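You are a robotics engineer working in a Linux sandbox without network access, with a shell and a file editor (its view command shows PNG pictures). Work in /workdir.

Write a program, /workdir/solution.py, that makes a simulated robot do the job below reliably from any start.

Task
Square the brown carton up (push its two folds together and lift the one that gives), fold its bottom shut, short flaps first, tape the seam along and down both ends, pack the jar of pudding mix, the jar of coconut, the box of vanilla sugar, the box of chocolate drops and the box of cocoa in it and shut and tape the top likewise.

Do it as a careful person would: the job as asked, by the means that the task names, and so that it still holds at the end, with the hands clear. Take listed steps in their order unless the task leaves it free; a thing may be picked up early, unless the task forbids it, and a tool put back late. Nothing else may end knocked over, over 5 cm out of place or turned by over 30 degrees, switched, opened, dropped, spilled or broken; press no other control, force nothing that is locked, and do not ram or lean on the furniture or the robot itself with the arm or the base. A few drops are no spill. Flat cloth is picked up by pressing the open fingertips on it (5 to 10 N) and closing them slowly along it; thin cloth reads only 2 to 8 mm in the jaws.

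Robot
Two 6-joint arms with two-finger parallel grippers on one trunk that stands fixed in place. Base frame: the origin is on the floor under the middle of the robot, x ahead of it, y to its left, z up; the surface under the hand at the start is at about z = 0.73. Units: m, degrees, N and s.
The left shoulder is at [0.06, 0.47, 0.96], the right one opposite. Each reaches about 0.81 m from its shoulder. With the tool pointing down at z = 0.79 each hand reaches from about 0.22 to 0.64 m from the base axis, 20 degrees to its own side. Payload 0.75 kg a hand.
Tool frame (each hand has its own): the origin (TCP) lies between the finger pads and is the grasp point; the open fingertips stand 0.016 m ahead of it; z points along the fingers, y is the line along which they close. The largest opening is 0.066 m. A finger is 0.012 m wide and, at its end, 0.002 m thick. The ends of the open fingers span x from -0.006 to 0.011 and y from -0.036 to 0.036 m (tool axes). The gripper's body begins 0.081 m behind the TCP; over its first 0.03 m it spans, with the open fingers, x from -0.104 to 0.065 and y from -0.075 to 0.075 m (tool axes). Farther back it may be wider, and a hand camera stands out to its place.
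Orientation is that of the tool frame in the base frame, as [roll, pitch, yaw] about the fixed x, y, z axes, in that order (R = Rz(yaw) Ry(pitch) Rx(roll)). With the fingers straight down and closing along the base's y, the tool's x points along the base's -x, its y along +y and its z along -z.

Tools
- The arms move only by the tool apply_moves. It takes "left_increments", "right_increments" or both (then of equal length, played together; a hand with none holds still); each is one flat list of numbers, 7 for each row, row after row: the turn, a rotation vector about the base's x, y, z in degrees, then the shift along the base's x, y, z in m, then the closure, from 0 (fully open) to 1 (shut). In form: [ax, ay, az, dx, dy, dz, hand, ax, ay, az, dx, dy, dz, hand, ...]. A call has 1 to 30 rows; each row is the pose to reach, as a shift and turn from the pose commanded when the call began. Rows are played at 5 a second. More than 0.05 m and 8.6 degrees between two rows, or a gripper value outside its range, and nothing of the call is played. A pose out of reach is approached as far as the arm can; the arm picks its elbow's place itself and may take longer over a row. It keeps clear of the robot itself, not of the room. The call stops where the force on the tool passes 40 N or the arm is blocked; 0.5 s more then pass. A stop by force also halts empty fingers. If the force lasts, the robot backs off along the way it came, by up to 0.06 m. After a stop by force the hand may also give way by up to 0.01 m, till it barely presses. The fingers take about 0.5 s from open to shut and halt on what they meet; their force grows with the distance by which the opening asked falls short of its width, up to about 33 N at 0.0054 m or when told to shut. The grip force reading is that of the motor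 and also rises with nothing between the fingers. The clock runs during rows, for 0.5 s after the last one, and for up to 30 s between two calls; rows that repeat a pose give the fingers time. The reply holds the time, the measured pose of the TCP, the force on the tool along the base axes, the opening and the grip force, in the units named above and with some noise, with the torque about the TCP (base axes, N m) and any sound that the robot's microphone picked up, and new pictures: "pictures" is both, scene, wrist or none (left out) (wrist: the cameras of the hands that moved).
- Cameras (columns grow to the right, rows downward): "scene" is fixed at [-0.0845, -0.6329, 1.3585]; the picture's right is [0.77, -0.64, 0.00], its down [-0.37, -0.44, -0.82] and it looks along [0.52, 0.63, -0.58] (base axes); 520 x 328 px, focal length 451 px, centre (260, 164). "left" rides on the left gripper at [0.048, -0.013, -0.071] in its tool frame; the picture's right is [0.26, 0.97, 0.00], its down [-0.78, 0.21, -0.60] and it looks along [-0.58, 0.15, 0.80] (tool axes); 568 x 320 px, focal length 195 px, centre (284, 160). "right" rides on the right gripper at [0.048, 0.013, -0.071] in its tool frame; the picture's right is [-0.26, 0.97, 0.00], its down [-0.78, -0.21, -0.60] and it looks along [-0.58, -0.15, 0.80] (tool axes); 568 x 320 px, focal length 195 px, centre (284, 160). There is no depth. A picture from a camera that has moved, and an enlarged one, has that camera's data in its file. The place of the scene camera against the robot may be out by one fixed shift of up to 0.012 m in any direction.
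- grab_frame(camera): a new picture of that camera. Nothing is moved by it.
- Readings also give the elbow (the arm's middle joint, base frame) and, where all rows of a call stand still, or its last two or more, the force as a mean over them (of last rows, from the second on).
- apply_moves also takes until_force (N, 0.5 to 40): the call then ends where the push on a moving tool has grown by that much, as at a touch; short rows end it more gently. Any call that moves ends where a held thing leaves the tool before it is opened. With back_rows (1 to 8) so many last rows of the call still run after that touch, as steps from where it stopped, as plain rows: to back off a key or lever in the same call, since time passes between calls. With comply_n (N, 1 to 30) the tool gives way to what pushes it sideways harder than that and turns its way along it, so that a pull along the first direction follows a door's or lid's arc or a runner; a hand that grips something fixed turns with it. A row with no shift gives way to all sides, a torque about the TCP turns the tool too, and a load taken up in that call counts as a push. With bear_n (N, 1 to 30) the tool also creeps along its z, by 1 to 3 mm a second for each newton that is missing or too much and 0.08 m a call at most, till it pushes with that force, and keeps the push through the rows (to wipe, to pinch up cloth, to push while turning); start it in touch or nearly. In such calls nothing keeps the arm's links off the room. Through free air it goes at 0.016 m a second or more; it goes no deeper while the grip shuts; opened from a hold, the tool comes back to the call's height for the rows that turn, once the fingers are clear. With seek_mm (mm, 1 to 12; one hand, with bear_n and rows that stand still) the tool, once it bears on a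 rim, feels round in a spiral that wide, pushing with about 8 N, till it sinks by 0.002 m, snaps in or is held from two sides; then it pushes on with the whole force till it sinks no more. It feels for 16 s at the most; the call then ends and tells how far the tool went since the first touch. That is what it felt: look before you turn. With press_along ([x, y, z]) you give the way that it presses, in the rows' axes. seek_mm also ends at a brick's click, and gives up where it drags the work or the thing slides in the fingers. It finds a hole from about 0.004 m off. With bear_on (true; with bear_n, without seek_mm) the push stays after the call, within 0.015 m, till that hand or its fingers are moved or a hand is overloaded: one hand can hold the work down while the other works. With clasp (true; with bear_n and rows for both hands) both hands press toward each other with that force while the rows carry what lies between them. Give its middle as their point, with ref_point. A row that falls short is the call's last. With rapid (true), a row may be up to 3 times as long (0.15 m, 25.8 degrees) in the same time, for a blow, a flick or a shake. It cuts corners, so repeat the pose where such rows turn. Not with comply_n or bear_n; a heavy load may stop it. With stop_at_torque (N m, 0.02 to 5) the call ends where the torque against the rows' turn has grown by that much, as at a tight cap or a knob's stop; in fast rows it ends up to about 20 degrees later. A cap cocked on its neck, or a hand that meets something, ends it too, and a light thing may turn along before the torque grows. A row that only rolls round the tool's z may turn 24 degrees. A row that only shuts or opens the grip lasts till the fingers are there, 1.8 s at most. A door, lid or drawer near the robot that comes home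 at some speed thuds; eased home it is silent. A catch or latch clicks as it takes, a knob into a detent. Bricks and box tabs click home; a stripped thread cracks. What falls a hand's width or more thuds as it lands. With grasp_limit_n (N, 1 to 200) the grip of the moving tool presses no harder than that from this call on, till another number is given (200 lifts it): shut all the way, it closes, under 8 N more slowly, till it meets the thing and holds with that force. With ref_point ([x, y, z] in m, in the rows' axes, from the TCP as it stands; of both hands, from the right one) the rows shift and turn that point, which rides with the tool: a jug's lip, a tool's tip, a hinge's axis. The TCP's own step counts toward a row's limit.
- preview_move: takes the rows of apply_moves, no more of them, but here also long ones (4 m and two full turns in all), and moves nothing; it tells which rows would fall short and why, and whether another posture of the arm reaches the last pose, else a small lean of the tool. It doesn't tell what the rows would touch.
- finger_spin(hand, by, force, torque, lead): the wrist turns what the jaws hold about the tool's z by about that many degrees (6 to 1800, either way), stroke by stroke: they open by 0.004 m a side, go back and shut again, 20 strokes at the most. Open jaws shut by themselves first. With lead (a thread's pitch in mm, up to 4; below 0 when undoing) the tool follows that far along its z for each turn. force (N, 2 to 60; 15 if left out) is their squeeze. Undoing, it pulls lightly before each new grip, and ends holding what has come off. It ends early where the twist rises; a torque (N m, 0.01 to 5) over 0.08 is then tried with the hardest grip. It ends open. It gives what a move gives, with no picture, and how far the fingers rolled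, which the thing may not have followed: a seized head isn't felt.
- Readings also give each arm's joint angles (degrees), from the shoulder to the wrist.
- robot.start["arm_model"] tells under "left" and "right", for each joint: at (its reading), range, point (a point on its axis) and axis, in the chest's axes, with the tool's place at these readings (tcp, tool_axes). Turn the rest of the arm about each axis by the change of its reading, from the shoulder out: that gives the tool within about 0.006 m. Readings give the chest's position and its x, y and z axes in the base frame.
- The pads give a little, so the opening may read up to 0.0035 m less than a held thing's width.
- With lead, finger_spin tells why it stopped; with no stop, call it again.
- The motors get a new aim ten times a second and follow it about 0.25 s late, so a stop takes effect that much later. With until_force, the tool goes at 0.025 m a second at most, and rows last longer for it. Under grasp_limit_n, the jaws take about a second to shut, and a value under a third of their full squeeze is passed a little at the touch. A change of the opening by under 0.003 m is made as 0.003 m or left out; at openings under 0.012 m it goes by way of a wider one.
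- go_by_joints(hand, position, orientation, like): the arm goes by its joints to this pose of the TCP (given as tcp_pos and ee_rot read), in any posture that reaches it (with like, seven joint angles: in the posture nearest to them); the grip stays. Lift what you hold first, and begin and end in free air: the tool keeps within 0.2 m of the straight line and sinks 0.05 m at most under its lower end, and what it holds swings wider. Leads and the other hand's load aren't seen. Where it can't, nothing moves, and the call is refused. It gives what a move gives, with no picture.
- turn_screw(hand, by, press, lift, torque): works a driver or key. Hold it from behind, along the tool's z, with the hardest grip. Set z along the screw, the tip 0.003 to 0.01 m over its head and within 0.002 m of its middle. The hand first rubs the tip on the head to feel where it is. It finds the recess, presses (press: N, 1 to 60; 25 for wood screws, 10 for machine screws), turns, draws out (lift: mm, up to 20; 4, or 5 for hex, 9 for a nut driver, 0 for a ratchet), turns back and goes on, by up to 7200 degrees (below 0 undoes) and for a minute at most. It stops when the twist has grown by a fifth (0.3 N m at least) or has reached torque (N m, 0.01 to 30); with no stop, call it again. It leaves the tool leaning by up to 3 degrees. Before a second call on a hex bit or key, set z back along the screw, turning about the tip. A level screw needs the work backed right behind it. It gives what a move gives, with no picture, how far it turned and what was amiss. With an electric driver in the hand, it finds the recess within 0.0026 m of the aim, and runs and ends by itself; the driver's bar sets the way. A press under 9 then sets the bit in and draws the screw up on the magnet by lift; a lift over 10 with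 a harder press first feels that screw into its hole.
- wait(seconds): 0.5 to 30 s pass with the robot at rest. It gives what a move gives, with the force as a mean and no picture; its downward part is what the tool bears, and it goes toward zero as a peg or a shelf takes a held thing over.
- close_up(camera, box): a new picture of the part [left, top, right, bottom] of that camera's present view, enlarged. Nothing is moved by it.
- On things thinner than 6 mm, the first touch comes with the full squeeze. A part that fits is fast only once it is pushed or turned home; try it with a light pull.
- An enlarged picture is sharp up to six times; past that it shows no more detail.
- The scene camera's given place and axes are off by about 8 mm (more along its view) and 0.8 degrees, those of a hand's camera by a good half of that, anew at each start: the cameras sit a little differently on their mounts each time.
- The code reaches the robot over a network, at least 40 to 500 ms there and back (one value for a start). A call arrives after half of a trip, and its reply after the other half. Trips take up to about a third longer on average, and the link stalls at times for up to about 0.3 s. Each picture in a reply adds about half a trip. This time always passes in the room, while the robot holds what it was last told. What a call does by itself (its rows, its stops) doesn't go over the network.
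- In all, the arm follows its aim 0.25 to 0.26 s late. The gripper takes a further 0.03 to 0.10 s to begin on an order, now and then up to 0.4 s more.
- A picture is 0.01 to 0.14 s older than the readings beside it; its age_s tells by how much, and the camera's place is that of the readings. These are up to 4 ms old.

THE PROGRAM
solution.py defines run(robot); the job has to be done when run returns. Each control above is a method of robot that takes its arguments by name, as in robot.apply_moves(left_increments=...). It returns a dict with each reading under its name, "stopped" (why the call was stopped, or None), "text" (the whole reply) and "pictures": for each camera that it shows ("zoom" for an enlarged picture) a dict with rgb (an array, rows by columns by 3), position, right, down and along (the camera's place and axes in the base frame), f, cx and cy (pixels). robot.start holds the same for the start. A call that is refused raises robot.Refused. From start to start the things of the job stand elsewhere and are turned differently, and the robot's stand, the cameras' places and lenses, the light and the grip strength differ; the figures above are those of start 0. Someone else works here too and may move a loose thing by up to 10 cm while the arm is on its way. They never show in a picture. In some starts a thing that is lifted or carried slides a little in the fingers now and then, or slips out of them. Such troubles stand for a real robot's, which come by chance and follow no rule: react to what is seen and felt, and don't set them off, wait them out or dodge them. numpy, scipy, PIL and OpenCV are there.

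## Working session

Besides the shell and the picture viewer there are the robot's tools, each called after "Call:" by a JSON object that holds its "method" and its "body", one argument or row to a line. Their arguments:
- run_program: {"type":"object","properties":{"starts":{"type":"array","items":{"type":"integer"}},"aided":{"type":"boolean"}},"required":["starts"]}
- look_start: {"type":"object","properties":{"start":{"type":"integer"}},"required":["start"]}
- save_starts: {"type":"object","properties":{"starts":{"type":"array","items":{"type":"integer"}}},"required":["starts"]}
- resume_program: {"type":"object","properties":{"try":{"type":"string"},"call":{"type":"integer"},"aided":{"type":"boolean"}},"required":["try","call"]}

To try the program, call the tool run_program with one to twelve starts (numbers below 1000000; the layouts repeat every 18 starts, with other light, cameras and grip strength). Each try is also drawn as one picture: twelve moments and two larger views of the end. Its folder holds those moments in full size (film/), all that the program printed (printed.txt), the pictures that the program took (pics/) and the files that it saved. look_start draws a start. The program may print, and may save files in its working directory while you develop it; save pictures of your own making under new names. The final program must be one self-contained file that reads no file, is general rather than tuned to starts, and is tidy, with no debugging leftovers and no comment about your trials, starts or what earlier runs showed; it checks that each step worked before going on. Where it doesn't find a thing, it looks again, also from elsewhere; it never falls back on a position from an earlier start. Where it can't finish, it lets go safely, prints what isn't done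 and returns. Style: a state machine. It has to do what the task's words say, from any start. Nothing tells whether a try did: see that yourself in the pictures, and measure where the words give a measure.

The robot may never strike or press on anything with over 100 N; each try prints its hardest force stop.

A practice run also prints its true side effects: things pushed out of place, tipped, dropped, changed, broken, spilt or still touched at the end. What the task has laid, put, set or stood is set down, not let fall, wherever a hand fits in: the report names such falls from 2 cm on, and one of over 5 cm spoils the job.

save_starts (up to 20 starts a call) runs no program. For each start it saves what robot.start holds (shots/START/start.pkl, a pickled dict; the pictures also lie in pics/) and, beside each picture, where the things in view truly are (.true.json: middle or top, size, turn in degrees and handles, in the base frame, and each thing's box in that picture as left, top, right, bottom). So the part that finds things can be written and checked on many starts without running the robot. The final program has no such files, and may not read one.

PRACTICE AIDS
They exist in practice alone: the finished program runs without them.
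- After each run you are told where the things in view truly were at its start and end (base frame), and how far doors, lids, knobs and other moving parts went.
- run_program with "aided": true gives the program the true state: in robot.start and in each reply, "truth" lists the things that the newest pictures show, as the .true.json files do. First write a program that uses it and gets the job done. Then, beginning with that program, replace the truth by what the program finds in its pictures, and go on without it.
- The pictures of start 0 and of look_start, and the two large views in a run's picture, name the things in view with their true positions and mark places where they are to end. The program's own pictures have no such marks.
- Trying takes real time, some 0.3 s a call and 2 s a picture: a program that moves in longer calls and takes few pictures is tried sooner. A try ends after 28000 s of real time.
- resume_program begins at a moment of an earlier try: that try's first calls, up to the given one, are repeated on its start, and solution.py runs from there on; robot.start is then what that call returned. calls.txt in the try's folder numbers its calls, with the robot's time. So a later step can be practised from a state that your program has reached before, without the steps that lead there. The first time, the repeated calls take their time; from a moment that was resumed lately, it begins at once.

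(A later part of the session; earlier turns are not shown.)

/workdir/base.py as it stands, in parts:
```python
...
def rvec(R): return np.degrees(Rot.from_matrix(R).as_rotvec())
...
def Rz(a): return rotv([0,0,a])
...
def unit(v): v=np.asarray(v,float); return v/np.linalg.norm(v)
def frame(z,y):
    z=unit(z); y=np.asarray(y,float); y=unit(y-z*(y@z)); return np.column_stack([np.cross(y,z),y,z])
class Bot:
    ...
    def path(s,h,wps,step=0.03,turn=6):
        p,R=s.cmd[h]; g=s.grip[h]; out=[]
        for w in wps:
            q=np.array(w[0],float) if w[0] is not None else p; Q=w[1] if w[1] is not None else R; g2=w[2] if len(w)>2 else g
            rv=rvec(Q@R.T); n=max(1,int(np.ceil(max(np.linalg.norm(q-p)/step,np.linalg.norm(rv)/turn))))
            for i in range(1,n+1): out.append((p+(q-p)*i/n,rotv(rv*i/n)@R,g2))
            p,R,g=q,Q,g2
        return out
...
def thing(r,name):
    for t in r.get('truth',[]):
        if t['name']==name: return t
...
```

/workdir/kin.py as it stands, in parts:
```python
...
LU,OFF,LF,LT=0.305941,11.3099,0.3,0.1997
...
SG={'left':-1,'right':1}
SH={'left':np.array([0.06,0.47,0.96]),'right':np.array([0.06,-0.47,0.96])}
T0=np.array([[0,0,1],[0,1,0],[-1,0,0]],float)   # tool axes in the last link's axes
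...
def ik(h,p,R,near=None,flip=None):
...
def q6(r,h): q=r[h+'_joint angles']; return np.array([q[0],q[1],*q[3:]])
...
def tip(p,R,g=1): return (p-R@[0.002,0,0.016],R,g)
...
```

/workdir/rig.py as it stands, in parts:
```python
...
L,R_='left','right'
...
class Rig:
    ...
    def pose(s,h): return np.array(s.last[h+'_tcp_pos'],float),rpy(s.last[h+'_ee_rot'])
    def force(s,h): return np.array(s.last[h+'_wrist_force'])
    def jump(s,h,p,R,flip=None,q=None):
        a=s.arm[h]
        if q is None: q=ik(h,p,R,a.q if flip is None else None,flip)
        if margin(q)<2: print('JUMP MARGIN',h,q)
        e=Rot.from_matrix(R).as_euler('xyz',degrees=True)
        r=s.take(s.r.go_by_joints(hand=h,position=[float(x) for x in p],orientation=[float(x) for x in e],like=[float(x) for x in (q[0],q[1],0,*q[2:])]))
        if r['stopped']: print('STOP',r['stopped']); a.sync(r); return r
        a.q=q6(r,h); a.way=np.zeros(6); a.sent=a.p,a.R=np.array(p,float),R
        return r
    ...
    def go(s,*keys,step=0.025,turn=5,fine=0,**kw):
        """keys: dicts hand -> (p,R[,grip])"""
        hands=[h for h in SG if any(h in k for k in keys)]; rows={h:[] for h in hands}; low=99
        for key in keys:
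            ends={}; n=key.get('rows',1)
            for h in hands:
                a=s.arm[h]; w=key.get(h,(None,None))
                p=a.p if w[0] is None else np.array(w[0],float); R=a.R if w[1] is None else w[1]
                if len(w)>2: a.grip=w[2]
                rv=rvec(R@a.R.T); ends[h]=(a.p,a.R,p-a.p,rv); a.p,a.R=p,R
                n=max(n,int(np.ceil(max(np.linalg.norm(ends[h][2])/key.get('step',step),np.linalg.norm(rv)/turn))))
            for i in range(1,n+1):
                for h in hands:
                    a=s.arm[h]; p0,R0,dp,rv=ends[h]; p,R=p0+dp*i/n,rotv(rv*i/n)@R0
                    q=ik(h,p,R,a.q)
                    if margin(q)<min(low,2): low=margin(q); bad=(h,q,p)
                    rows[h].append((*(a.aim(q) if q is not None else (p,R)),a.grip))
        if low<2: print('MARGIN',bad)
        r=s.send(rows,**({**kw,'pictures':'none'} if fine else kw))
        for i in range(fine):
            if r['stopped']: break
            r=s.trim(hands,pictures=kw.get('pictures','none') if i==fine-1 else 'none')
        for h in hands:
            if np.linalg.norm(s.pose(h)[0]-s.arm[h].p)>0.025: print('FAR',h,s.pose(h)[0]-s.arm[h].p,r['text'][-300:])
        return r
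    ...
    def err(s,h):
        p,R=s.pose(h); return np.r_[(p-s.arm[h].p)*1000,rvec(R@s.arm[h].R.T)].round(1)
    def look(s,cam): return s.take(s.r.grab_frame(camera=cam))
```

View /workdir/view/m.png

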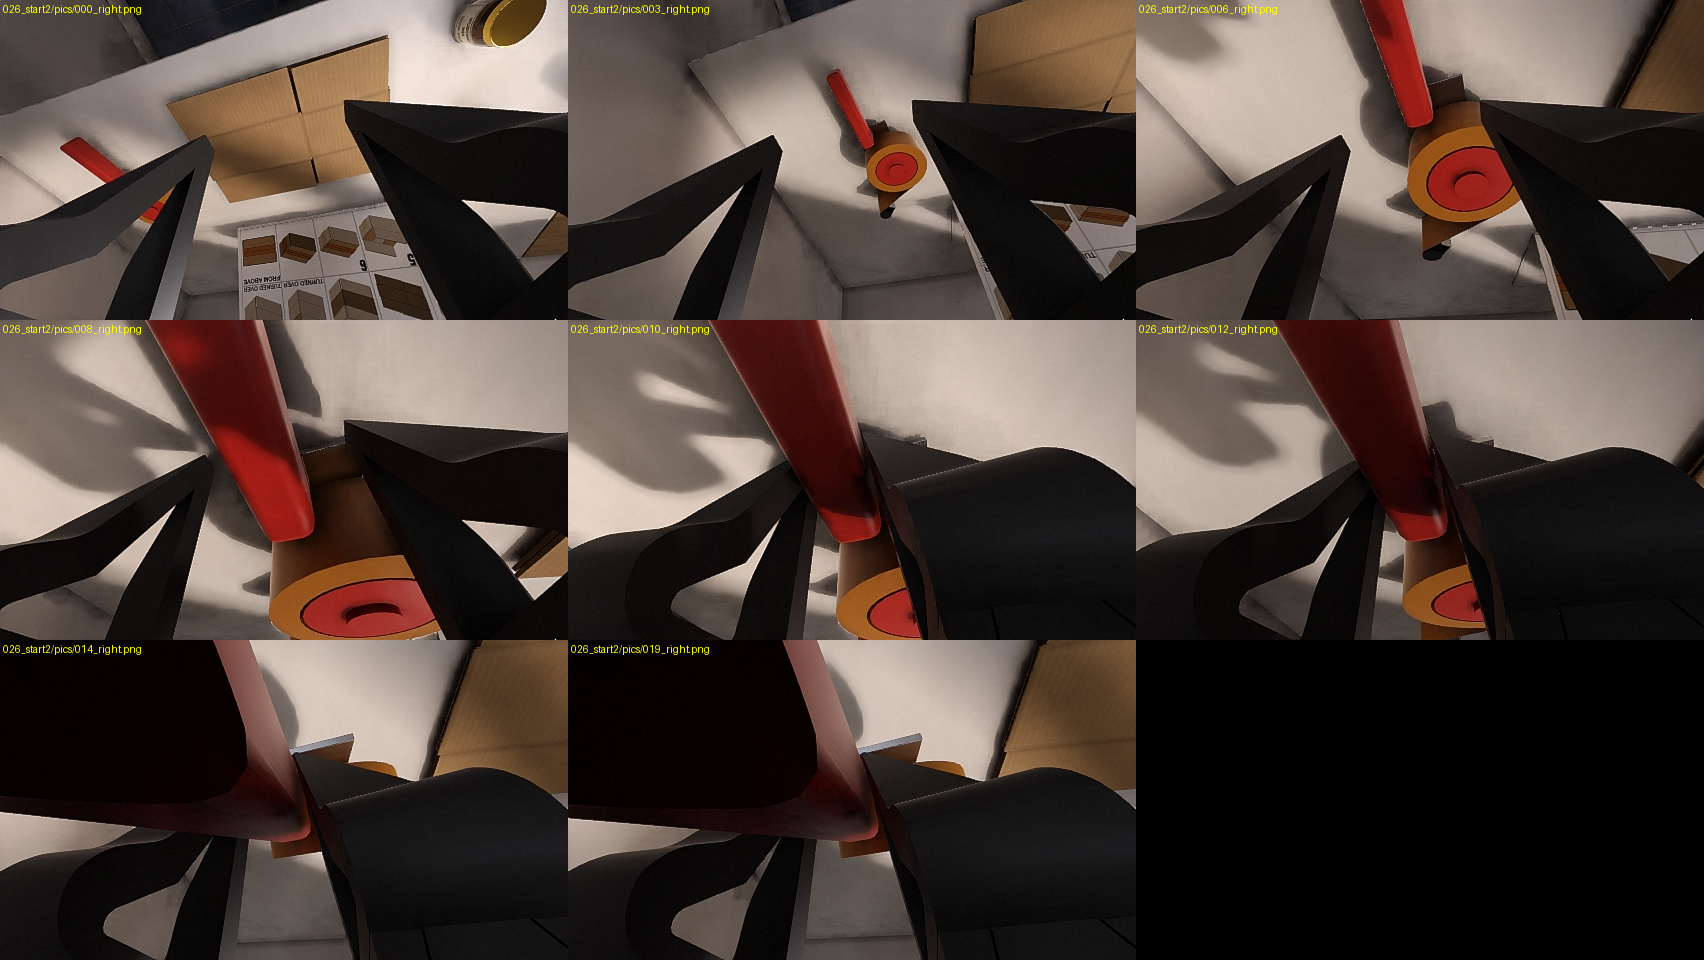

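```bash
cd /workdir
cat > solution.py <<'E'
import sys; sys.path.insert(0,'/workdir')
from rig import *
def run(robot):
    b=Rig(robot)
    b.jump(L,np.array([0.35,0.25,1.05]),DOWN)
    b.jump(R_,np.array([0.35,-0.5,1.0]),DOWN)
    g=thing(b.look('right'),'red tape gun')
    GP=np.array([-0.047,-0.0176,-0.005]); GR=Ry(-38)@DOWN; ROL=np.array([0.141,-0.05,0])
    G=Rz(g['yaw']); P=np.array(g['centre'])+G@GP; R=G@GR
    def st(tag,cam='scene'):
        r=robot.grab_frame(camera=cam); t=thing(r,'red tape gun')
        if t:
            p,Q=b.pose(R_); Gm=Q@GR.T
            print(tag,'c',(Gm.T@(t['centre']-p)+GP).round(3),'h',(Gm.T@(t['handles'][0]-p)+GP).round(3),t['tilt'],'F',b.force(R_),b.last['right_torque'],'op',b.last['right_opening'],b.err(R_),q6(b.last,R_).round(),b.last.get('sound'))
        for x in r['truth']:
            if 'tape' in x['name'] and x is not t: print(x)
    b.go({R_:(P+Z*0.08,R)},fine=1)
    b.go({R_:(P,R)},step=0.015,fine=1,pictures='wrist'); st('at')
    b.go({R_:(P,R,1),'rows':4}); st('shut')
    b.go({R_:(P+Z*0.03,R),'step':0.006},{R_:(P+Z*0.2,R)},step=0.015,pictures='wrist'); st('lift')
    T=Rz(30)@[0,1,0]
    def gun(Pr,pitch):
        x=-T*cs(pitch)-Z*sn(pitch); y=-T*sn(pitch)+Z*cs(pitch); G=np.column_stack([x,y,np.cross(x,y)])
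        return Pr+G@(GP-ROL),G@GR
    S=np.array([0.53,-0.27,0.7425+0.0125])
    RL=frame(unit([0.3,-0.4,-1]),[1,0,0])
    b.go({L:tip(np.array([0.5,0.02,0.8]),RL,0)},{L:tip(np.array([0.5,0.02,0.727]),RL,0),'step':0.01})
    b.go({R_:gun(S+Z*0.08,45)},fine=1); st('over')
    for dz in (0.02,0.0,-0.008,-0.016):
        b.go({R_:gun(S+Z*dz,45)},step=0.008); st('dz %.3f'%dz)
    for d in (0.03,0.06,0.10,0.14):
        r=b.go({R_:gun(S+Z*dz+T*d,45)},step=0.008); st('d %.3f'%d)
    b.look(L)
    for pt in (70,90,110,125,135,145):
        r=b.go({R_:gun(S+Z*dz+T*d,pt)},step=0.012); st('pitch %d'%pt); print(r['text'].split('chest axes')[-1][60:])
    b.go({R_:gun(S+Z*0.08+T*d,pt)},step=0.012); st('up'); b.look(L)
E
```

```text
(no output)
```

Call:
{"method": "run_program", "body": {
  "starts": [2],
  "aided": true
}}

```text
start 2: the program ran to its end; ended at 50 s after 48 calls; force stops 0; side effects: carton left is still touched; tape gun is still touched; picture: runs/027_start2/film.png
truly, at the start (base frame, m): jar of pudding mix middle [0.364, 0.154, 0.763], turned 10.0 degrees; brown carton inside top [0.43, -0.065, 0.808], turned -90.0 degrees; jar of coconut middle [0.508, 0.354, 0.763], turned 98.0 degrees; box of vanilla sugar middle [0.673, 0.207, 0.748], turned -110.0 degrees; box of chocolate drops middle [0.559, 0.189, 0.749], turned 48.0 degrees; box of cocoa middle [0.37, 0.32, 0.761], turned -13.0 degrees; brown carton front bottom flap middle [0.386, -0.065, 0.732], turned to 0.0 degrees (shut 90.0, open 0.0); brown carton left bottom flap middle [0.39, -0.03, 0.738], turned to 0.0 degrees (shut 90.0, open 0.0); brown carton back bottom flap middle [0.386, -0.215, 0.741], turned to 0.0 degrees (shut 90.0, open 0.0); brown carton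 left wall middle [0.475, -0.03, 0.738], turned to 2.0 degrees (shut 90.0, open 0.0); brown carton back wall middle [0.475, -0.215, 0.741], turned to 178.0 degrees (shut 90.0, open 0.0); brown carton left top flap middle [0.56, -0.03, 0.738], turned to 0.0 degrees (shut 90.0, open 0.0); brown carton front top flap middle [0.564, -0.065, 0.732], turned to 0.0 degrees (shut 90.0, open 0.0); brown carton back top flap middle [0.564, -0.215, 0.741], turned to 0.0 degrees (shut 90.0, open 0.0)
truly, at the end (base frame, m): brown carton middle [0.483, -0.074, 0.732], turned -91.0 degrees; jar of pudding mix middle [0.364, 0.154, 0.763], turned 10.0 degrees; brown carton inside top [0.438, -0.073, 0.808], turned -91.0 degrees; jar of coconut middle [0.508, 0.354, 0.763], turned 98.0 degrees; box of vanilla sugar middle [0.673, 0.207, 0.748], turned -110.0 degrees; box of chocolate drops middle [0.559, 0.189, 0.749], turned 48.0 degrees; box of cocoa middle [0.37, 0.32, 0.761], turned -13.0 degrees; red tape gun middle [0.529, -0.393, 0.862], turned -15.0 degrees; brown carton left wall middle [0.484, -0.039, 0.738], turned to 2.0 degrees (shut 90.0, open 0.0); brown carton left top flap middle [0.569, -0.041, 0.738], turned to 0.0 degrees (shut 90.0, open 0.0); brown carton front top flap middle [0.572, -0.076, 0.732], turned to 0.0 degrees (shut 90.0, open 0.0); brown carton left bottom flap middle [0.399, -0.037, 0.738], turned to 0.0 degrees (shut 90.0, open 0.0); brown carton front bottom flap middle [0.394, -0.072, 0.732], turned to 0.0 degrees (shut 90.0, open 0.0); brown carton back wall middle [0.479, -0.224, 0.741], turned to 178.0 degrees (shut 90.0, open 0.0); brown carton right bottom flap middle [0.393, -0.257, 0.734], turned to -0.0 degrees (shut 90.0, open 0.0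); brown carton back top flap middle [0.568, -0.226, 0.741], turned to 0.0 degrees (shut 90.0, open 0.0)
truly, parts that move: brown carton front bottom flap turns from 90 (shut) to 0 (open) degrees: 0 at the start, 0 to 0 on the way, 0 at the end; brown carton left bottom flap turns from 90 (shut) to 0 (open) degrees: 0 at the start, 0 to 0 on the way, 0 at the end; brown carton back bottom flap turns from 90 (shut) to 0 (open) degrees: 0 at the start, 0 to 0 on the way, 0 at the end; brown carton left wall turns from 90 (shut) to 0 (open) degrees: 2 at the start, 2 to 2 on the way, 2 at the end; brown carton back wall turns from 90 (shut) to 0 (open) degrees: 178 at the start, 178 to 178 on the way, 178 at the end; brown carton left top flap turns from 90 (shut) to 0 (open) degrees: 0 at the start, 0 to 0 on the way, 0 at the end; brown carton front top flap turns from 90 (shut) to 0 (open) degrees: 0 at the start, 0 to 0 on the way, 0 at the end; brown carton back top flap turns from 90 (shut) to 0 (open) degrees: 0 at the start, 0 to 0 on the way, 0 at the end
0.0549 -0.1039  0.0134] ched as far as the arm can: row 2 (row 2: joint 6 at its end (1 is at the shoulder); short by 0.01 m and 3.0 degrees)
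right joints allow a turn about the tool's z of: [0.0, -350.0]
chest position: [-0.0003, 0.0001, 0.9599]
chest axes: [[1.0, 0.0, 0.0004], [0.0, 1.0, -0.0001], [-0.0004, 0.0001, 1.0]]
pitch 125 c [-0.006  0.007  0.006] h [-0.096 -0.02  -0.004] 82 F [-10.2   3.1  10.2] [-0.33, -0.8, -0.18] op 0.0234 [ -54.9 -103.9   13.4  -42.3  -67.8   49.4] [ -8.  19. 125. -92. -55. 173.] None
, 1.0]]
MARGIN ('right', array([   5.1069,   33.1446,  110.7628, -256.6015,   48.324 ,  451.296 ]), array([ 0.5423, -0.2812,  0.849 ]))
FAR right [-0.0617 -0.0924  0.0292] hed as far as the arm can: row 2 (row 2: joint 6 at its end (1 is at the shoulder); short by 0.011 m and 4.0 degrees)
right joints allow a turn about the tool's z of: [0.0, -350.0]
chest position: [-0.0004, 0.0001, 0.9599]
chest axes: [[1.0, 0.0, 0.0004], [0.0, 1.0, -0.0001], [-0.0004, 0.0001, 1.0]]
pitch 135 c [-0.01   0.011  0.007] h [-0.098 -0.024 -0.009] 80 F [-10.2   4.   11.2] [-0.4, -0.93, -0.26] op 0.0252 [-61.7 -92.4  29.2 -44.5 -76.7  45.4] [-10.  23. 123. -92. -58. 173.] None
, 1.0]]
MARGIN ('right', array([   1.186 ,   41.6614,  105.9857, -257.0488,   57.4715,  454.9897]), array([ 0.5506, -0.2957,  0.8203]))
FAR right [-0.0667 -0.0834  0.046 ] hed as far as the arm can: row 2 (row 2: joint 6 at its end (1 is at the shoulder); short by 0.007 m and 3.0 degrees)
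right joints allow a turn about the tool's z of: [0.0, -350.0]
chest position: [-0.0004, 0.0001, 0.9599]
chest axes: [[1.0, 0.0, 0.0005], [0.0, 1.0, -0.0002], [-0.0005, 0.0002, 1.0]]
pitch 145 c [-0.015  0.015  0.008] h [-0.097 -0.029 -0.012] 79 F [-9.5  3.8 11.9] [-0.49, -1.2, -0.12] op 0.0274 [-66.7 -83.4  46.  -46.8 -85.6  40.5] [-12.  27. 121. -91. -62. 172.] None
, 1.0]]
MARGIN ('right', array([   1.186 ,   27.5483,  107.261 , -265.4935,   55.5099,  470.2212]), array([ 0.5506, -0.2957,  0.9163]))
FAR right [-0.0667 -0.0836 -0.0504] hed as far as the arm can: row 1 (row 1: joint 6 at its end (1 is at the shoulder); short by 0.013 m and 1.0 degrees)
right joints allow a turn about the tool's z of: [0.0, -350.0]
chest position: [-0.0003, 0.0001, 0.9599]
chest axes: [[1.0, 0.0, 0.0004], [0.0, 1.0, -0.0001], [-0.0004, 0.0001, 1.0]]
up c [-0.016  0.016  0.008] h [-0.097 -0.03  -0.012] 79 F [ 9.7 -0.7 -1.4] [0.07, -1.22, 0.28] op 0.0274 [-66.7 -83.6 -50.4 -46.8 -85.5  40.4] [-12.  27. 121. -91. -62. 172.] None
```

```bash
cd /workdir; grep -E '^(at|shut|lift|over|dz|d |pitch|MARGIN|STOP|\{)' runs/027_start2/printed.txt | cut -c1-230
```

```text
at c [-0.001  0.002 -0.   ] h [-0.095 -0.016 -0.001] 1 F [ 2.2 -2.1 -1.6] [-0.11, 0.47, -0.05] op 0.0659 [ 0.9 -1.2  0.   0.  -0.2 -0.3] [ -12.   28.  134.  143.   22. -163.] None
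shut c [-0.001 -0.005 -0.001] h [-0.095 -0.02  -0.001] 0 F [ 4.1 -1.6  0. ] [-0.12, 0.19, 0.04] op 0.022 [ 1.2  0.1  0.5 -0.1 -0.5  0.2] [ -12.   28.  134.  143.   23. -163.] None
lift c [-0.001 -0.003  0.   ] h [-0.094 -0.019 -0.   ] 2 F [  1.5   0.6 -13.7] [-0.24, -0.04, -0.17] op 0.022 [ -6.   -0.  -11.9   0.3   1.8   0.4] [-12.  -5. 128.  31.  27. -46.] None
MARGIN ('right', array([ 50.8625,  13.0773, 109.3481, -85.3622,  43.6053, 239.0861]), array([ 0.4793, -0.1722,  0.9908]))
over c [ 0.001 -0.002  0.001] h [-0.093 -0.017  0.001] 48 F [-1.6 -1.6  2.8] [0.07, 0.72, 0.11] op 0.022 [ -15.3 -176.   -29.3  -53.6    3.1   47.5] [ 16.  -7. 133.  20.   2.  47.] None
MARGIN ('right', array([ 50.8625,  20.0326, 112.6843, -96.1851,  43.7452, 254.0097]), array([ 0.4793, -0.1722,  0.9308]))
dz 0.020 c [ 0.001 -0.003  0.001] h [-0.092 -0.018  0.001] 47 F [ 2.9 -0.6  4.3] [-0.02, 0.68, 0.02] op 0.022 [ -17.8 -177.7  -31.   -54.6    3.7   47.4] [ 17.   3. 138.   1. -12.  65.] None
MARGIN ('right', array([ 50.8625,  22.7068, 113.2935, -99.5581,  44.1953, 258.6951]), array([ 0.4793, -0.1722,  0.9108]))
dz 0.000 c [ 0.002 -0.003  0.002] h [-0.092 -0.018  0.002] 47 F [1.9 2.6 4.3] [0.0, 0.66, -0.03] op 0.022 [ -17.7 -177.4  -30.7  -54.7    3.3   47.8] [ 17.   6. 139.  -1. -17.  67.] None
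MARGIN ('right', array([  50.8625,   23.8208,  113.466 , -100.8553,   44.4232,  260.5078]), array([ 0.4793, -0.1722,  0.9028]))
dz -0.008 c [ 0.002 -0.003  0.001] h [-0.092 -0.018  0.001] 47 F [ 3.2 -0.4  3.7] [0.0, 0.72, 0.01] op 0.022 [ -17.6 -177.2  -30.9  -54.4    3.4   47.5] [ 17.   8. 139.  -0. -18.  67.] None
MARGIN ('right', array([  50.8625,   24.9587,  113.5978, -102.1192,   44.6761,  262.2813]), array([ 0.4793, -0.1722,  0.8948]))
dz -0.016 c [ 0.002 -0.003  0.002] h [-0.092 -0.018  0.001] 47 F [ 2.9 -0.8  3.5] [0.01, 0.72, 0.04] op 0.022 [ -17.4 -177.   -29.9  -54.4    3.4   47.5] [ 17.  10. 139.  -0. -20.  66.] None
MARGIN ('right', array([  51.9129,   25.3063,  112.9329, -100.8836,   45.2963,  261.6449]), array([ 0.4756, -0.1657,  0.8948]))
d 0.030 c [ 0.002 -0.003  0.003] h [-0.093 -0.018  0.001] 47 F [ 6.8  0.8 -1.3] [0.01, 0.71, 0.08] op 0.022 [ -15.5 -175.3  -32.4  -53.9    3.5   47.4] [ 23.  10. 140.  13. -21.  58.] None
MARGIN ('right', array([ 55.959 ,  26.871 , 109.9331, -96.1702,  47.786 , 259.1327]), array([ 0.4606, -0.1397,  0.8948]))
d 0.060 c [ 0.002 -0.003  0.002] h [-0.092 -0.018  0.002] 47 F [ 7.4  2.5 -4.8] [0.08, 0.65, 0.14] op 0.022 [ -17.8 -175.5  -34.9  -54.1    3.6   47.6] [ 30.  10. 141.  27. -23.  50.] None
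MARGIN ('right', array([ 59.6435,  28.6553, 106.4983, -91.9321,  50.2238, 256.7129]), array([ 0.446 , -0.1145,  0.8948]))
d 0.100 c [ 0.002 -0.003  0.002] h [-0.092 -0.018  0.001] 46 F [-0.2 -2.1 -7.5] [0.12, 0.69, 0.23] op 0.022 [ -22.8 -181.   -38.5  -54.5    4.9   47.7] [ 39.  10. 141.  45. -25.  39.] None
MARGIN ('right', array([ 64.2887,  31.5223, 100.952 , -86.6477,  53.6097, 253.3645]), array([ 0.426 , -0.0798,  0.8948]))
d 0.140 c [ 0.002 -0.003  0.002] h [-0.092 -0.018  0.001] 47 F [-6.2 -9.5  2.3] [0.17, 0.66, 0.23] op 0.022 [ -22.2 -180.6  -32.   -54.3    3.8   47.2] [ 48.  10. 139.  58. -28.  32.] None
MARGIN ('right', array([ 53.4859,  18.0559, 109.8604, -82.8242,  30.7417, 261.5445]), array([ 0.4474, -0.1169,  0.9267]))
pitch 70 c [ 0.001 -0.001  0.003] h [-0.093 -0.016  0.002] 65 F [  1.    0.2 -11.2] [-0.23, 0.34, -0.21] op 0.022 [ -22.3 -181.8  -36.7  -41.8  -14.1   55.7] [ 18.   2. 139. -63. -17. 149.] None
MARGIN ('right', array([ 37.359 ,  12.786 , 116.3464, -98.8235,   5.8625, 283.4154]), array([ 0.4805, -0.1743,  0.927 ]))
pitch 90 c [-0.     0.001  0.002] h [-0.093 -0.015  0.002] 81 F [-12.1   1.9  -0.4] [-0.16, 0.24, -0.3] op 0.022 [ -18.2 -178.2  -22.9  -33.   -33.4   54.7] [ -3.  10. 130. -90. -43. 175.] None
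MARGIN ('right', array([  20.6194,   16.9154,  117.3644, -252.7099,   20.616 ,  441.7292]), array([ 0.5117, -0.2283,  0.9046]))
pitch 110 c [-0.003  0.004  0.005] h [-0.095 -0.018 -0.002] 83 F [-10.6   4.2  10.5] [-0.31, -0.72, -0.21] op 0.0223 [ -38.5 -132.3  -10.   -36.9  -54.2   53.4] [ -7.  16. 126. -92. -52. 174.] None
MARGIN ('right', array([  10.3431,   25.5583,  114.3868, -255.6803,   38.082 ,  447.8499]), array([ 0.5315, -0.2626,  0.8744]))
pitch 125 c [-0.006  0.007  0.006] h [-0.096 -0.02  -0.004] 82 F [-10.2   3.1  10.2] [-0.33, -0.8, -0.18] op 0.0234 [ -54.9 -103.9   13.4  -42.3  -67.8   49.4] [ -8.  19. 125. -92. -55. 173.] None
MARGIN ('right', array([   5.1069,   33.1446,  110.7628, -256.6015,   48.324 ,  451.296 ]), array([ 0.5423, -0.2812,  0.849 ]))
pitch 135 c [-0.01   0.011  0.007] h [-0.098 -0.024 -0.009] 80 F [-10.2   4.   11.2] [-0.4, -0.93, -0.26] op 0.0252 [-61.7 -92.4  29.2 -44.5 -76.7  45.4] [-10.  23. 123. -92. -58. 173.] None
MARGIN ('right', array([   1.186 ,   41.6614,  105.9857, -257.0488,   57.4715,  454.9897]), array([ 0.5506, -0.2957,  0.8203]))
pitch 145 c [-0.015  0.015  0.008] h [-0.097 -0.029 -0.012] 79 F [-9.5  3.8 11.9] [-0.49, -1.2, -0.12] op 0.0274 [-66.7 -83.4  46.  -46.8 -85.6  40.5] [-12.  27. 121. -91. -62. 172.] None
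MARGIN ('right', array([   1.186 ,   27.5483,  107.261 , -265.4935,   55.5099,  470.2212]), array([ 0.5506, -0.2957,  0.9163]))
```

View /workdir/runs/027_start2/film.png

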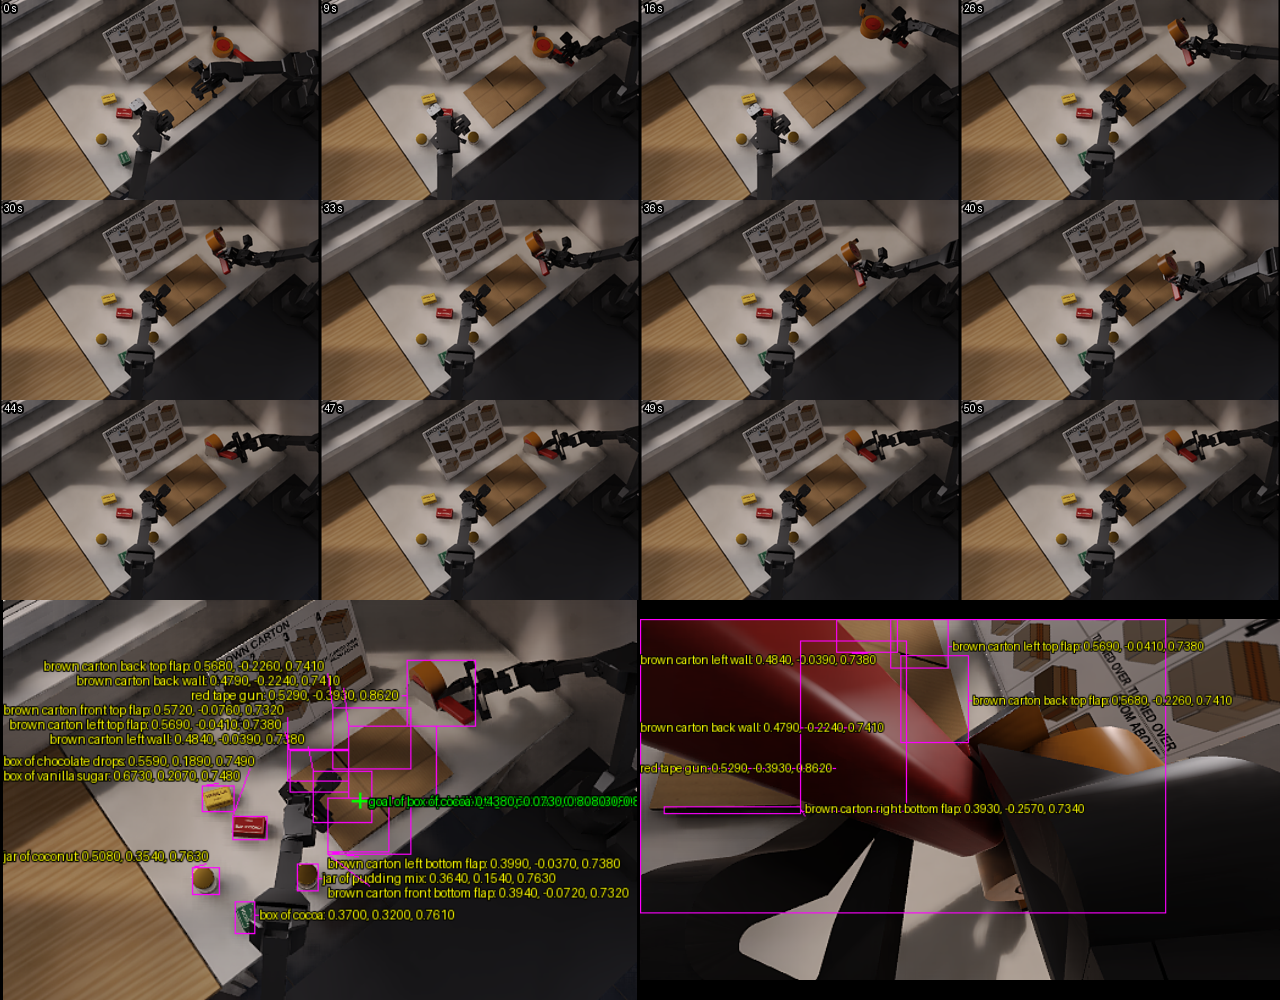

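```bash
cd /workdir; cat > view/a.py <<'E'
import sys; sys.path.insert(0,'/workdir')
from rig import *
GP=np.array([-0.047,-0.0176,-0.005]); GR=Ry(-38)@DOWN; ROL=np.array([0.141,-0.05,0])
def gun(Pr,T,pitch):
    x=-T*cs(pitch)-Z*sn(pitch); y=-T*sn(pitch)+Z*cs(pitch); G=np.column_stack([x,y,np.cross(x,y)])
    return Pr+G@(GP-ROL),G@GR
for C in ([0.45,-0.05,0.73],[0.45,-0.15,0.73]):
  C=np.array(C)
  for a in (90,120,150,180,210,240):
    T=Rz(a)@[1,0,0]; print(C,'T',a)
    for s,h,pt in ((-0.125,0.05,90),(-0.12,0.115,80),(0,0.115,50),(0.125,0.115,30),(0.125,0.05,30),(0.125,0.05,55)):
        p,R=gun(C+T*s+Z*h,T,pt); print('   ',s,h,pt,p.round(2),*[None if q is None else q.round() for q in (ik('right',p,R,flip=0),ik('right',p,R,flip=1))])
E
python3 view/a.py
```

```text
[ 0.45 -0.05  0.73] T 90
    -0.125 0.05 90 [ 0.45 -0.21  0.97] [ 48.   8. 114. -67.  39. -84.] [ 48.   8. 114. 113. -39.  96.]
    -0.12 0.115 80 [ 0.46 -0.17  1.04] [  54.   10.   97.  -56.   57. -106.] [ 54.  10.  97. 124. -57.  74.]
    0 0.115 50 [0.46 0.05 1.01] None None
    0.125 0.115 30 [0.46 0.22 0.97] None None
    0.125 0.05 30 [0.46 0.22 0.9 ] None None
    0.125 0.05 55 [0.46 0.16 0.95] None None
[ 0.45 -0.05  0.73] T 120
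    -0.125 0.05 90 [ 0.53 -0.18  0.97] [  32.   14.  104.   -8.    9. -171.] [ 32.  14. 104. 172.  -9.   9.]
    -0.12 0.115 80 [ 0.51 -0.15  1.04] [  40.   11.   96.  -34.   26. -150.] [ 40.  11.  96. 146. -26.  30.]
    0 0.115 50 [0.41 0.04 1.01] [  71.   37.   64.  -64.   65. -137.] [ 71.  37.  64. 116. -65.  43.]
    0.125 0.115 30 [0.32 0.19 0.97] None None
    0.125 0.05 30 [0.32 0.19 0.9 ] None None
    0.125 0.05 55 [0.35 0.13 0.95] [  78.   64.   23.  -58.   77. -143.] [ 78.  64.  23. 122. -77.  37.]
[ 0.45 -0.05  0.73] T 150
    -0.125 0.05 90 [ 0.59 -0.12  0.97] [ 25.  32.  75.  49.  37. 114.] [  25.   32.   75. -131.  -37.  -66.]
    -0.12 0.115 80 [ 0.56 -0.11  1.04] [ 31.  23.  78.  33.  33. 126.] [  31.   23.   78. -147.  -33.  -54.]
    0 0.115 50 [0.37 0.   1.01] [  67.   16.  100.  -77.   30. -134.] [ 67.  16. 100. 103. -30.  46.]
    0.125 0.115 30 [0.22 0.09 0.97] [  92.   34.   86.  -85.   61. -131.] [ 92.  34.  86.  95. -61.  49.]
    0.125 0.05 30 [0.22 0.09 0.9 ] [  92.   41.   87.  -90.   60. -121.] [ 92.  41.  87.  90. -60.  59.]
    0.125 0.05 55 [0.27 0.06 0.95] [  80.   24.   97.  -80.   38. -118.] [ 80.  24.  97. 100. -38.  62.]
[ 0.45 -0.05  0.73] T 180
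    -0.125 0.05 90 [ 0.61 -0.05  0.97] None None
    -0.12 0.115 80 [ 0.57 -0.05  1.04] [ 29.  46.  37.  44.  66. 107.] [  29.   46.   37. -136.  -66.  -73.]
    0 0.115 50 [ 0.35 -0.04  1.01] [ 51.   5. 116.  97.  11.  30.] [  51.    5.  116.  -83.  -11. -150.]
    0.125 0.115 30 [ 0.18 -0.04  0.97] [  87.    3.  137. -130.   41.  -97.] [ 87.   3. 137.  50. -41.  83.]
    0.125 0.05 30 [ 0.18 -0.04  0.9 ] [  87.   15.  139. -140.   51.  -83.] [ 87.  15. 139.  40. -51.  97.]
    0.125 0.05 55 [ 0.24 -0.04  0.95] [  67.    2.  131. -175.   13.  -46.] [ 67.   2. 131.   5. -13. 134.]
[ 0.45 -0.05  0.73] T 210
    -0.125 0.05 90 [0.58 0.03 0.97] None None
    -0.12 0.115 80 [0.55 0.01 1.04] None None
    0 0.115 50 [ 0.36 -0.09  1.01] [ 33.  10. 109.  75.  53.  28.] [  33.   10.  109. -105.  -53. -152.]
    0.125 0.115 30 [ 0.21 -0.18  0.97] [ 36. -14. 156. 112.  52. -29.] [ 36. -14. 156. -68. -52. 151.]
    0.125 0.05 30 [ 0.21 -0.18  0.9 ] [ 36.   6. 159. 124.  63. -52.] [ 36.   6. 159. -56. -63. 128.]
    0.125 0.05 55 [ 0.27 -0.15  0.95] [ 33.  -1. 135.  84.  50.  15.] [  33.   -1.  135.  -96.  -50. -165.]
[ 0.45 -0.05  0.73] T 240
    -0.125 0.05 90 [0.52 0.09 0.97] None None
    -0.12 0.115 80 [0.51 0.06 1.04] None None
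    0 0.115 50 [ 0.4  -0.13  1.01] [24. 27. 81. 60. 89. 22.] [  24.   27.   81. -120.  -89. -158.]
    0.125 0.115 30 [ 0.31 -0.28  0.97] [  3.  12. 123.  61.  93. -25.] [   3.   12.  123. -119.  -93.  155.]
    0.125 0.05 30 [ 0.31 -0.28  0.9 ] [  3.  22. 125.  61.  87. -35.] [   3.   22.  125. -119.  -87.  145.]
    0.125 0.05 55 [ 0.34 -0.23  0.95] [ 15.  18. 107.  54.  88.   8.] [  15.   18.  107. -126.  -88. -172.]
[ 0.45 -0.15  0.73] T 90
    -0.125 0.05 90 [ 0.45 -0.31  0.97] [ 34.  -3. 128. -74.  28. -86.] [ 34.  -3. 128. 106. -28.  94.]
    -0.12 0.115 80 [ 0.46 -0.27  1.04] [  43.   -3.  114.  -58.   47. -109.] [ 43.  -3. 114. 122. -47.  71.]
    0 0.115 50 [ 0.46 -0.05  1.01] [  64.   44.   52.  -62.   88. -131.] [ 64.  44.  52. 118. -88.  49.]
    0.125 0.115 30 [0.46 0.12 0.97] None None
    0.125 0.05 30 [0.46 0.12 0.9 ] None None
    0.125 0.05 55 [0.46 0.06 0.95] None None
[ 0.45 -0.15  0.73] T 120
    -0.125 0.05 90 [ 0.53 -0.28  0.97] [ 18.   8. 114.  55.  12. 117.] [  18.    8.  114. -125.  -12.  -63.]
    -0.12 0.115 80 [ 0.51 -0.25  1.04] [  27.    1.  109.  -13.   18. -177.] [ 27.   1. 109. 167. -18.   3.]
    0 0.115 50 [ 0.41 -0.06  1.01] [  67.   19.   94.  -71.   57. -126.] [ 67.  19.  94. 109. -57.  54.]
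    0.125 0.115 30 [0.32 0.09 0.97] [  83.   55.   45.  -73.   84. -146.] [ 83.  55.  45. 107. -84.  34.]
    0.125 0.05 30 [0.32 0.09 0.9 ] [  83.   60.   48.  -74.   82. -139.] [ 83.  60.  48. 106. -82.  41.]
    0.125 0.05 55 [0.35 0.03 0.95] [  76.   35.   78.  -67.   62. -120.] [ 76.  35.  78. 113. -62.  60.]
[ 0.45 -0.15  0.73] T 150
    -0.125 0.05 90 [ 0.59 -0.22  0.97] [14. 26. 86. 57. 43. 98.] [  14.   26.   86. -123.  -43.  -82.]
    -0.12 0.115 80 [ 0.56 -0.21  1.04] [ 19.  14.  91.  47.  37. 106.] [  19.   14.   91. -133.  -37.  -74.]
    0 0.115 50 [ 0.37 -0.1   1.01] [  60.    1.  121.  -91.   23. -123.] [ 60.   1. 121.  89. -23.  57.]
    0.125 0.115 30 [ 0.22 -0.01  0.97] [  92.   18.  113.  -91.   61. -118.] [ 92.  18. 113.  89. -61.  62.]
    0.125 0.05 30 [ 0.22 -0.01  0.9 ] [  92.   27.  114.  -97.   61. -106.] [ 92.  27. 114.  83. -61.  74.]
    0.125 0.05 55 [ 0.27 -0.04  0.95] [  77.    9.  121.  -93.   35. -104.] [ 77.   9. 121.  87. -35.  76.]
[ 0.45 -0.15  0.73] T 180
    -0.125 0.05 90 [ 0.61 -0.15  0.97] [17. 52. 40. 51. 76. 99.] [  17.   52.   40. -129.  -76.  -81.]
    -0.12 0.115 80 [ 0.57 -0.15  1.04] [19. 34. 60. 51. 67. 91.] [  19.   34.   60. -129.  -67.  -89.]
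    0 0.115 50 [ 0.35 -0.14  1.01] [ 38.  -8. 130.  95.  22.  26.] [  38.   -8.  130.  -85.  -22. -154.]
    0.125 0.115 30 [ 0.18 -0.14  0.97] [  86.  -14.  156. -134.   42.  -93.] [ 86. -14. 156.  46. -42.  87.]
    0.125 0.05 30 [ 0.18 -0.14  0.9 ] [  86.    6.  159. -146.   59.  -74.] [ 86.   6. 159.  34. -59. 106.]
    0.125 0.05 55 [ 0.24 -0.14  0.95] [ 56. -13. 148. 149.  17. -17.] [ 56. -13. 148. -31. -17. 163.]
[ 0.45 -0.15  0.73] T 210
    -0.125 0.05 90 [ 0.58 -0.07  0.97] None None
    -0.12 0.115 80 [ 0.55 -0.09  1.04] None None
    0 0.115 50 [ 0.36 -0.19  1.01] [ 18.   2. 118.  71.  65.  20.] [  18.    2.  118. -109.  -65. -160.]
    0.125 0.115 30 [ 0.21 -0.28  0.97] [ -0. -21. 162.  81.  74. -25.] [ -0. -21. 162. -99. -74. 155.]
    0.125 0.05 30 [ 0.21 -0.28  0.9 ] [ -0.   3. 165.  90.  72. -53.] [ -0.   3. 165. -90. -72. 127.]
    0.125 0.05 55 [ 0.27 -0.25  0.95] [ 12.  -8. 143.  71.  65.   9.] [  12.   -8.  143. -109.  -65. -171.]
[ 0.45 -0.15  0.73] T 240
    -0.125 0.05 90 [ 0.52 -0.01  0.97] None None
    -0.12 0.115 80 [ 0.51 -0.04  1.04] None None
    0 0.115 50 [ 0.4  -0.23  1.01] [12. 22. 91. 56. 97. 14.] [  12.   22.   91. -124.  -97. -166.]
    0.125 0.115 30 [ 0.31 -0.38  0.97] [-14.  13. 121.  48. 103. -31.] [ -14.   13.  121. -132. -103.  149.]
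    0.125 0.05 30 [ 0.31 -0.38  0.9 ] [-14.  23. 122.  47.  95. -40.] [ -14.   23.  122. -133.  -95.  140.]
    0.125 0.05 55 [ 0.34 -0.33  0.95] [  1.  16. 110.  45.  96.  -0.] [   1.   16.  110. -135.  -96.  180.]
```

```bash
cd /workdir; cat >> kin.py <<'E'
def rot(axis,deg):
    c,s=np.cos(np.radians(deg)),np.sin(np.radians(deg)); i,j=(axis+1)%3,(axis+2)%3
    M=np.eye(3); M[i,i]=M[j,j]=c; M[j,i]=s; M[i,j]=-s; return M
def chain(h,q):
    s=SG[h]; R1=rot(2,s*q[0]); e=SH[h]+R1@rot(1,q[1]+OFF)[:,2]*LU
    R3=R1@rot(1,q[1]+q[2]-90); w=e+R3[:,0]*LF; R4=R3@rot(0,s*q[3]); R6=R4@rot(1,q[4])@rot(0,s*q[5]); p=w+R6[:,0]*LT
    ax=np.array([[0,0,s],R1[:,1],R1[:,1],s*R3[:,0],R4[:,1],s*R6[:,0]]); arm=p-np.array([SH[h],SH[h],e,w,w,w])
    return p,R6@T0,np.vstack([np.cross(ax,arm).T*np.radians(1000),ax.T]),e,w
def follow(h,p,R,q0):
    """joints for the pose, near q0; the forearm roll is damped near the wrist singularity"""
    q=ik(h,p,R,q0)
    if q is None or (abs(q[3]-q0[3])<12 and abs(q[4])>3): return q
    q=q0.copy(); D=np.diag([0,0,0,0.12,0,0])
    for _ in range(6):
        p1,R1,J,_,_=chain(h,q)
        q=q+np.linalg.lstsq(np.vstack([J,D]),np.r_[(p-p1)*1000,rvec(R@R1.T),D@(q0-q)],rcond=None)[0]
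    return q
E
python3 - <<'E'
s=open('/workdir/rig.py').read()
s=s.replace("q=ik(h,p,R,a.q)\n                    if margin","q=follow(h,p,R,a.q)\n                    if margin")
s=s.replace("""            if r['stopped']:
                print('STOP',r['stopped'][:150])""","""            if 'as far as the arm can' in r['text']:
                print('SHORT',r['text'].split('as far as the arm can')[1][:160]); r['stopped']=r['stopped'] or 'short'
            if r['stopped']:
                print('STOP',r['stopped'][:150])""")
open('/workdir/rig.py','w').write(s)
s=open('/workdir/solution.py').read()
s=s.replace("b.go({R_:(P+Z*0.08,R)},fine=1)","b.jump(R_,P+Z*0.06,R,q=ik(R_,P+Z*0.06,R,np.array([0,20,130,0,-20,0.])))")
s=s.replace("{R_:(P+Z*0.2,R)}","{R_:(P+Z*0.15,R)}").replace("T=Rz(30)@[0,1,0]","T=Rz(205)@[1,0,0]").replace("[0.53,-0.27,","[0.57,-0.17,")
s=s.replace("b.go({R_:gun(S+Z*0.08,45)},fine=1); st('over')","b.jump(R_,*gun(S+Z*0.15,45),flip=0); b.go({R_:gun(S+Z*0.05,45)},fine=1); st('over')")
s=s.replace("(70,90,110,125,135,145)","(70,90,110,125,135)").replace("; print(r['text'].split('chest axes')[-1][60:])","").replace("b.last.get('sound')","[(k,v) for k,v in b.last.items() if 'sound' in k or 'hear' in k]")
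open('/workdir/solution.py','w').write(s)
E
cat > out.sh <<'E'
cut -c1-${2:-220} $(ls -d /workdir/runs/* | tail -1)/printed.txt | tail -${1:-60}
E
```

```text
(no output)
```

Call:
{"method": "run_program", "body": {
  "starts": [2],
  "aided": true
}}

```text
start 2: the program crashed; ended at 20 s after 13 calls; force stops 0; side effects: carton left is still touched; tape gun is still touched; picture: runs/028_start2/film.png
truly, at the start (base frame, m): jar of pudding mix middle [0.364, 0.154, 0.763], turned 10.0 degrees; brown carton inside top [0.43, -0.065, 0.808], turned -90.0 degrees; jar of coconut middle [0.508, 0.354, 0.763], turned 98.0 degrees; box of vanilla sugar middle [0.673, 0.207, 0.748], turned -110.0 degrees; box of chocolate drops middle [0.559, 0.189, 0.749], turned 48.0 degrees; box of cocoa middle [0.37, 0.32, 0.761], turned -13.0 degrees; brown carton front bottom flap middle [0.386, -0.065, 0.732], turned to 0.0 degrees (shut 90.0, open 0.0); brown carton left bottom flap middle [0.39, -0.03, 0.738], turned to 0.0 degrees (shut 90.0, open 0.0); brown carton back bottom flap middle [0.386, -0.215, 0.741], turned to 0.0 degrees (shut 90.0, open 0.0); brown carton left wall middle [0.475, -0.03, 0.738], turned to 2.0 degrees (shut 90.0, open 0.0); brown carton back wall middle [0.475, -0.215, 0.741], turned to 178.0 degrees (shut 90.0, open 0.0); brown carton left top flap middle [0.56, -0.03, 0.738], turned to 0.0 degrees (shut 90.0, open 0.0); brown carton front top flap middle [0.564, -0.065, 0.732], turned to 0.0 degrees (shut 90.0, open 0.0); brown carton back top flap middle [0.564, -0.215, 0.741], turned to 0.0 degrees (shut 90.0, open 0.0)
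truly, at the end (base frame, m): jar of pudding mix middle [0.364, 0.154, 0.763], turned 10.0 degrees; brown carton inside top [0.438, -0.073, 0.808], turned -91.0 degrees; jar of coconut middle [0.508, 0.354, 0.763], turned 98.0 degrees; box of vanilla sugar middle [0.673, 0.207, 0.748], turned -110.0 degrees; box of chocolate drops middle [0.559, 0.189, 0.749], turned 48.0 degrees; box of cocoa middle [0.37, 0.32, 0.761], turned -13.0 degrees; red tape gun middle [0.498, -0.486, 0.902], turned 9.0 degrees; brown carton left wall middle [0.483, -0.039, 0.738], turned to 2.0 degrees (shut 90.0, open 0.0); brown carton left top flap middle [0.568, -0.041, 0.738], turned to 0.0 degrees (shut 90.0, open 0.0); brown carton front top flap middle [0.571, -0.076, 0.732], turned to 0.0 degrees (shut 90.0, open 0.0); brown carton left bottom flap middle [0.398, -0.037, 0.738], turned to 0.0 degrees (shut 90.0, open 0.0); brown carton front bottom flap middle [0.394, -0.072, 0.732], turned to 0.1 degrees (shut 90.0, open 0.0); brown carton back wall middle [0.48, -0.224, 0.741], turned to 178.0 degrees (shut 90.0, open 0.0); brown carton back top flap middle [0.568, -0.226, 0.741], turned to 0.0 degrees (shut 90.0, open 0.0); brown carton back bottom flap middle [0.391, -0.222, 0.741], turned to 0.0 degrees (shut 90.0, open 0.0); brown carton right top flap middle [0.564, -0.261, 0.734], turned to -0.0 degrees (shut 90.0, open 0.0)
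truly, parts that move: brown carton front bottom flap turns from 90 (shut) to 0 (open) degrees: 0 at the start, 0 to 0.1 on the way, 0.1 at the end; brown carton left bottom flap turns from 90 (shut) to 0 (open) degrees: 0 at the start, 0 to 0 on the way, 0 at the end; brown carton back bottom flap turns from 90 (shut) to 0 (open) degrees: 0 at the start, 0 to 0 on the way, 0 at the end; brown carton left wall turns from 90 (shut) to 0 (open) degrees: 2 at the start, 2 to 2 on the way, 2 at the end; brown carton back wall turns from 90 (shut) to 0 (open) degrees: 178 at the start, 178 to 178 on the way, 178 at the end; brown carton left top flap turns from 90 (shut) to 0 (open) degrees: 0 at the start, 0 to 0 on the way, 0 at the end; brown carton front top flap turns from 90 (shut) to 0 (open) degrees: 0 at the start, 0 to 0 on the way, 0 at the end; brown carton back top flap turns from 90 (shut) to 0 (open) degrees: 0 at the start, 0 to 0 on the way, 0 at the end
at c [-0.003  0.001 -0.001] h [-0.096 -0.016 -0.001] 0 F [ 2.4 -1.4  5.7] [-0.14, 0.51, 0.05] op 0.0659 [ 2.9 -0.5  1.1 -0.1 -0.3 -0.1] [-12.  28. 134. -37. -22.  17.] []
shut c [-0.002 -0.004 -0.001] h [-0.097 -0.02  -0.001] 0 F [1.1 0.4 6.2] [-0.35, 0.52, -0.12] op 0.022 [ 2.7  0.4  1.2 -0.  -0.4  0.3] [-12.  28. 134. -37. -22.  18.] []
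lift c [-0.003 -0.003 -0.002] h [-0.096 -0.019 -0.   ] 2 F [  1.6   1.8 -12.9] [-0.31, 0.08, -0.22] op 0.022 [-6.  -1.8 -9.1  0.8  0.7  0.3] [ -13.    1.  132. -129.  -19.  112.] []
Traceback (most recent call last):
  File "solution.py", line 28, in run
    b.jump(R_,*gun(S+Z*0.15,45),flip=0); b.go({R_:gun(S+Z*0.05,45)},fine=1); st('over')
    ~~~~~~^^^^^^^^^^^^^^^^^^^^^^^^^^^^^
  File "/workdir/rig.py", line 25, in jump
    r=s.take(s.r.go_by_joints(hand=h,position=[float(x) for x in p],orientation=[float(x) for x in e],like=[float(x) for x in (q[0],q[1],0,*q[2:])]))
             ~~~~~~~~~~~~~~~~^^^^^^^^^^^^^^^^^^^^^^^^^^^^^^^^^^^^^^^^^^^^^^^^^^^^^^^^^^^^^^^^^^^^^^^^^^^^^^^^^^^^^^^^^^^^^^^^^^^^^^^^^^^^^^^^^^^^^^^
Refused: it found no way there; nothing moved
```

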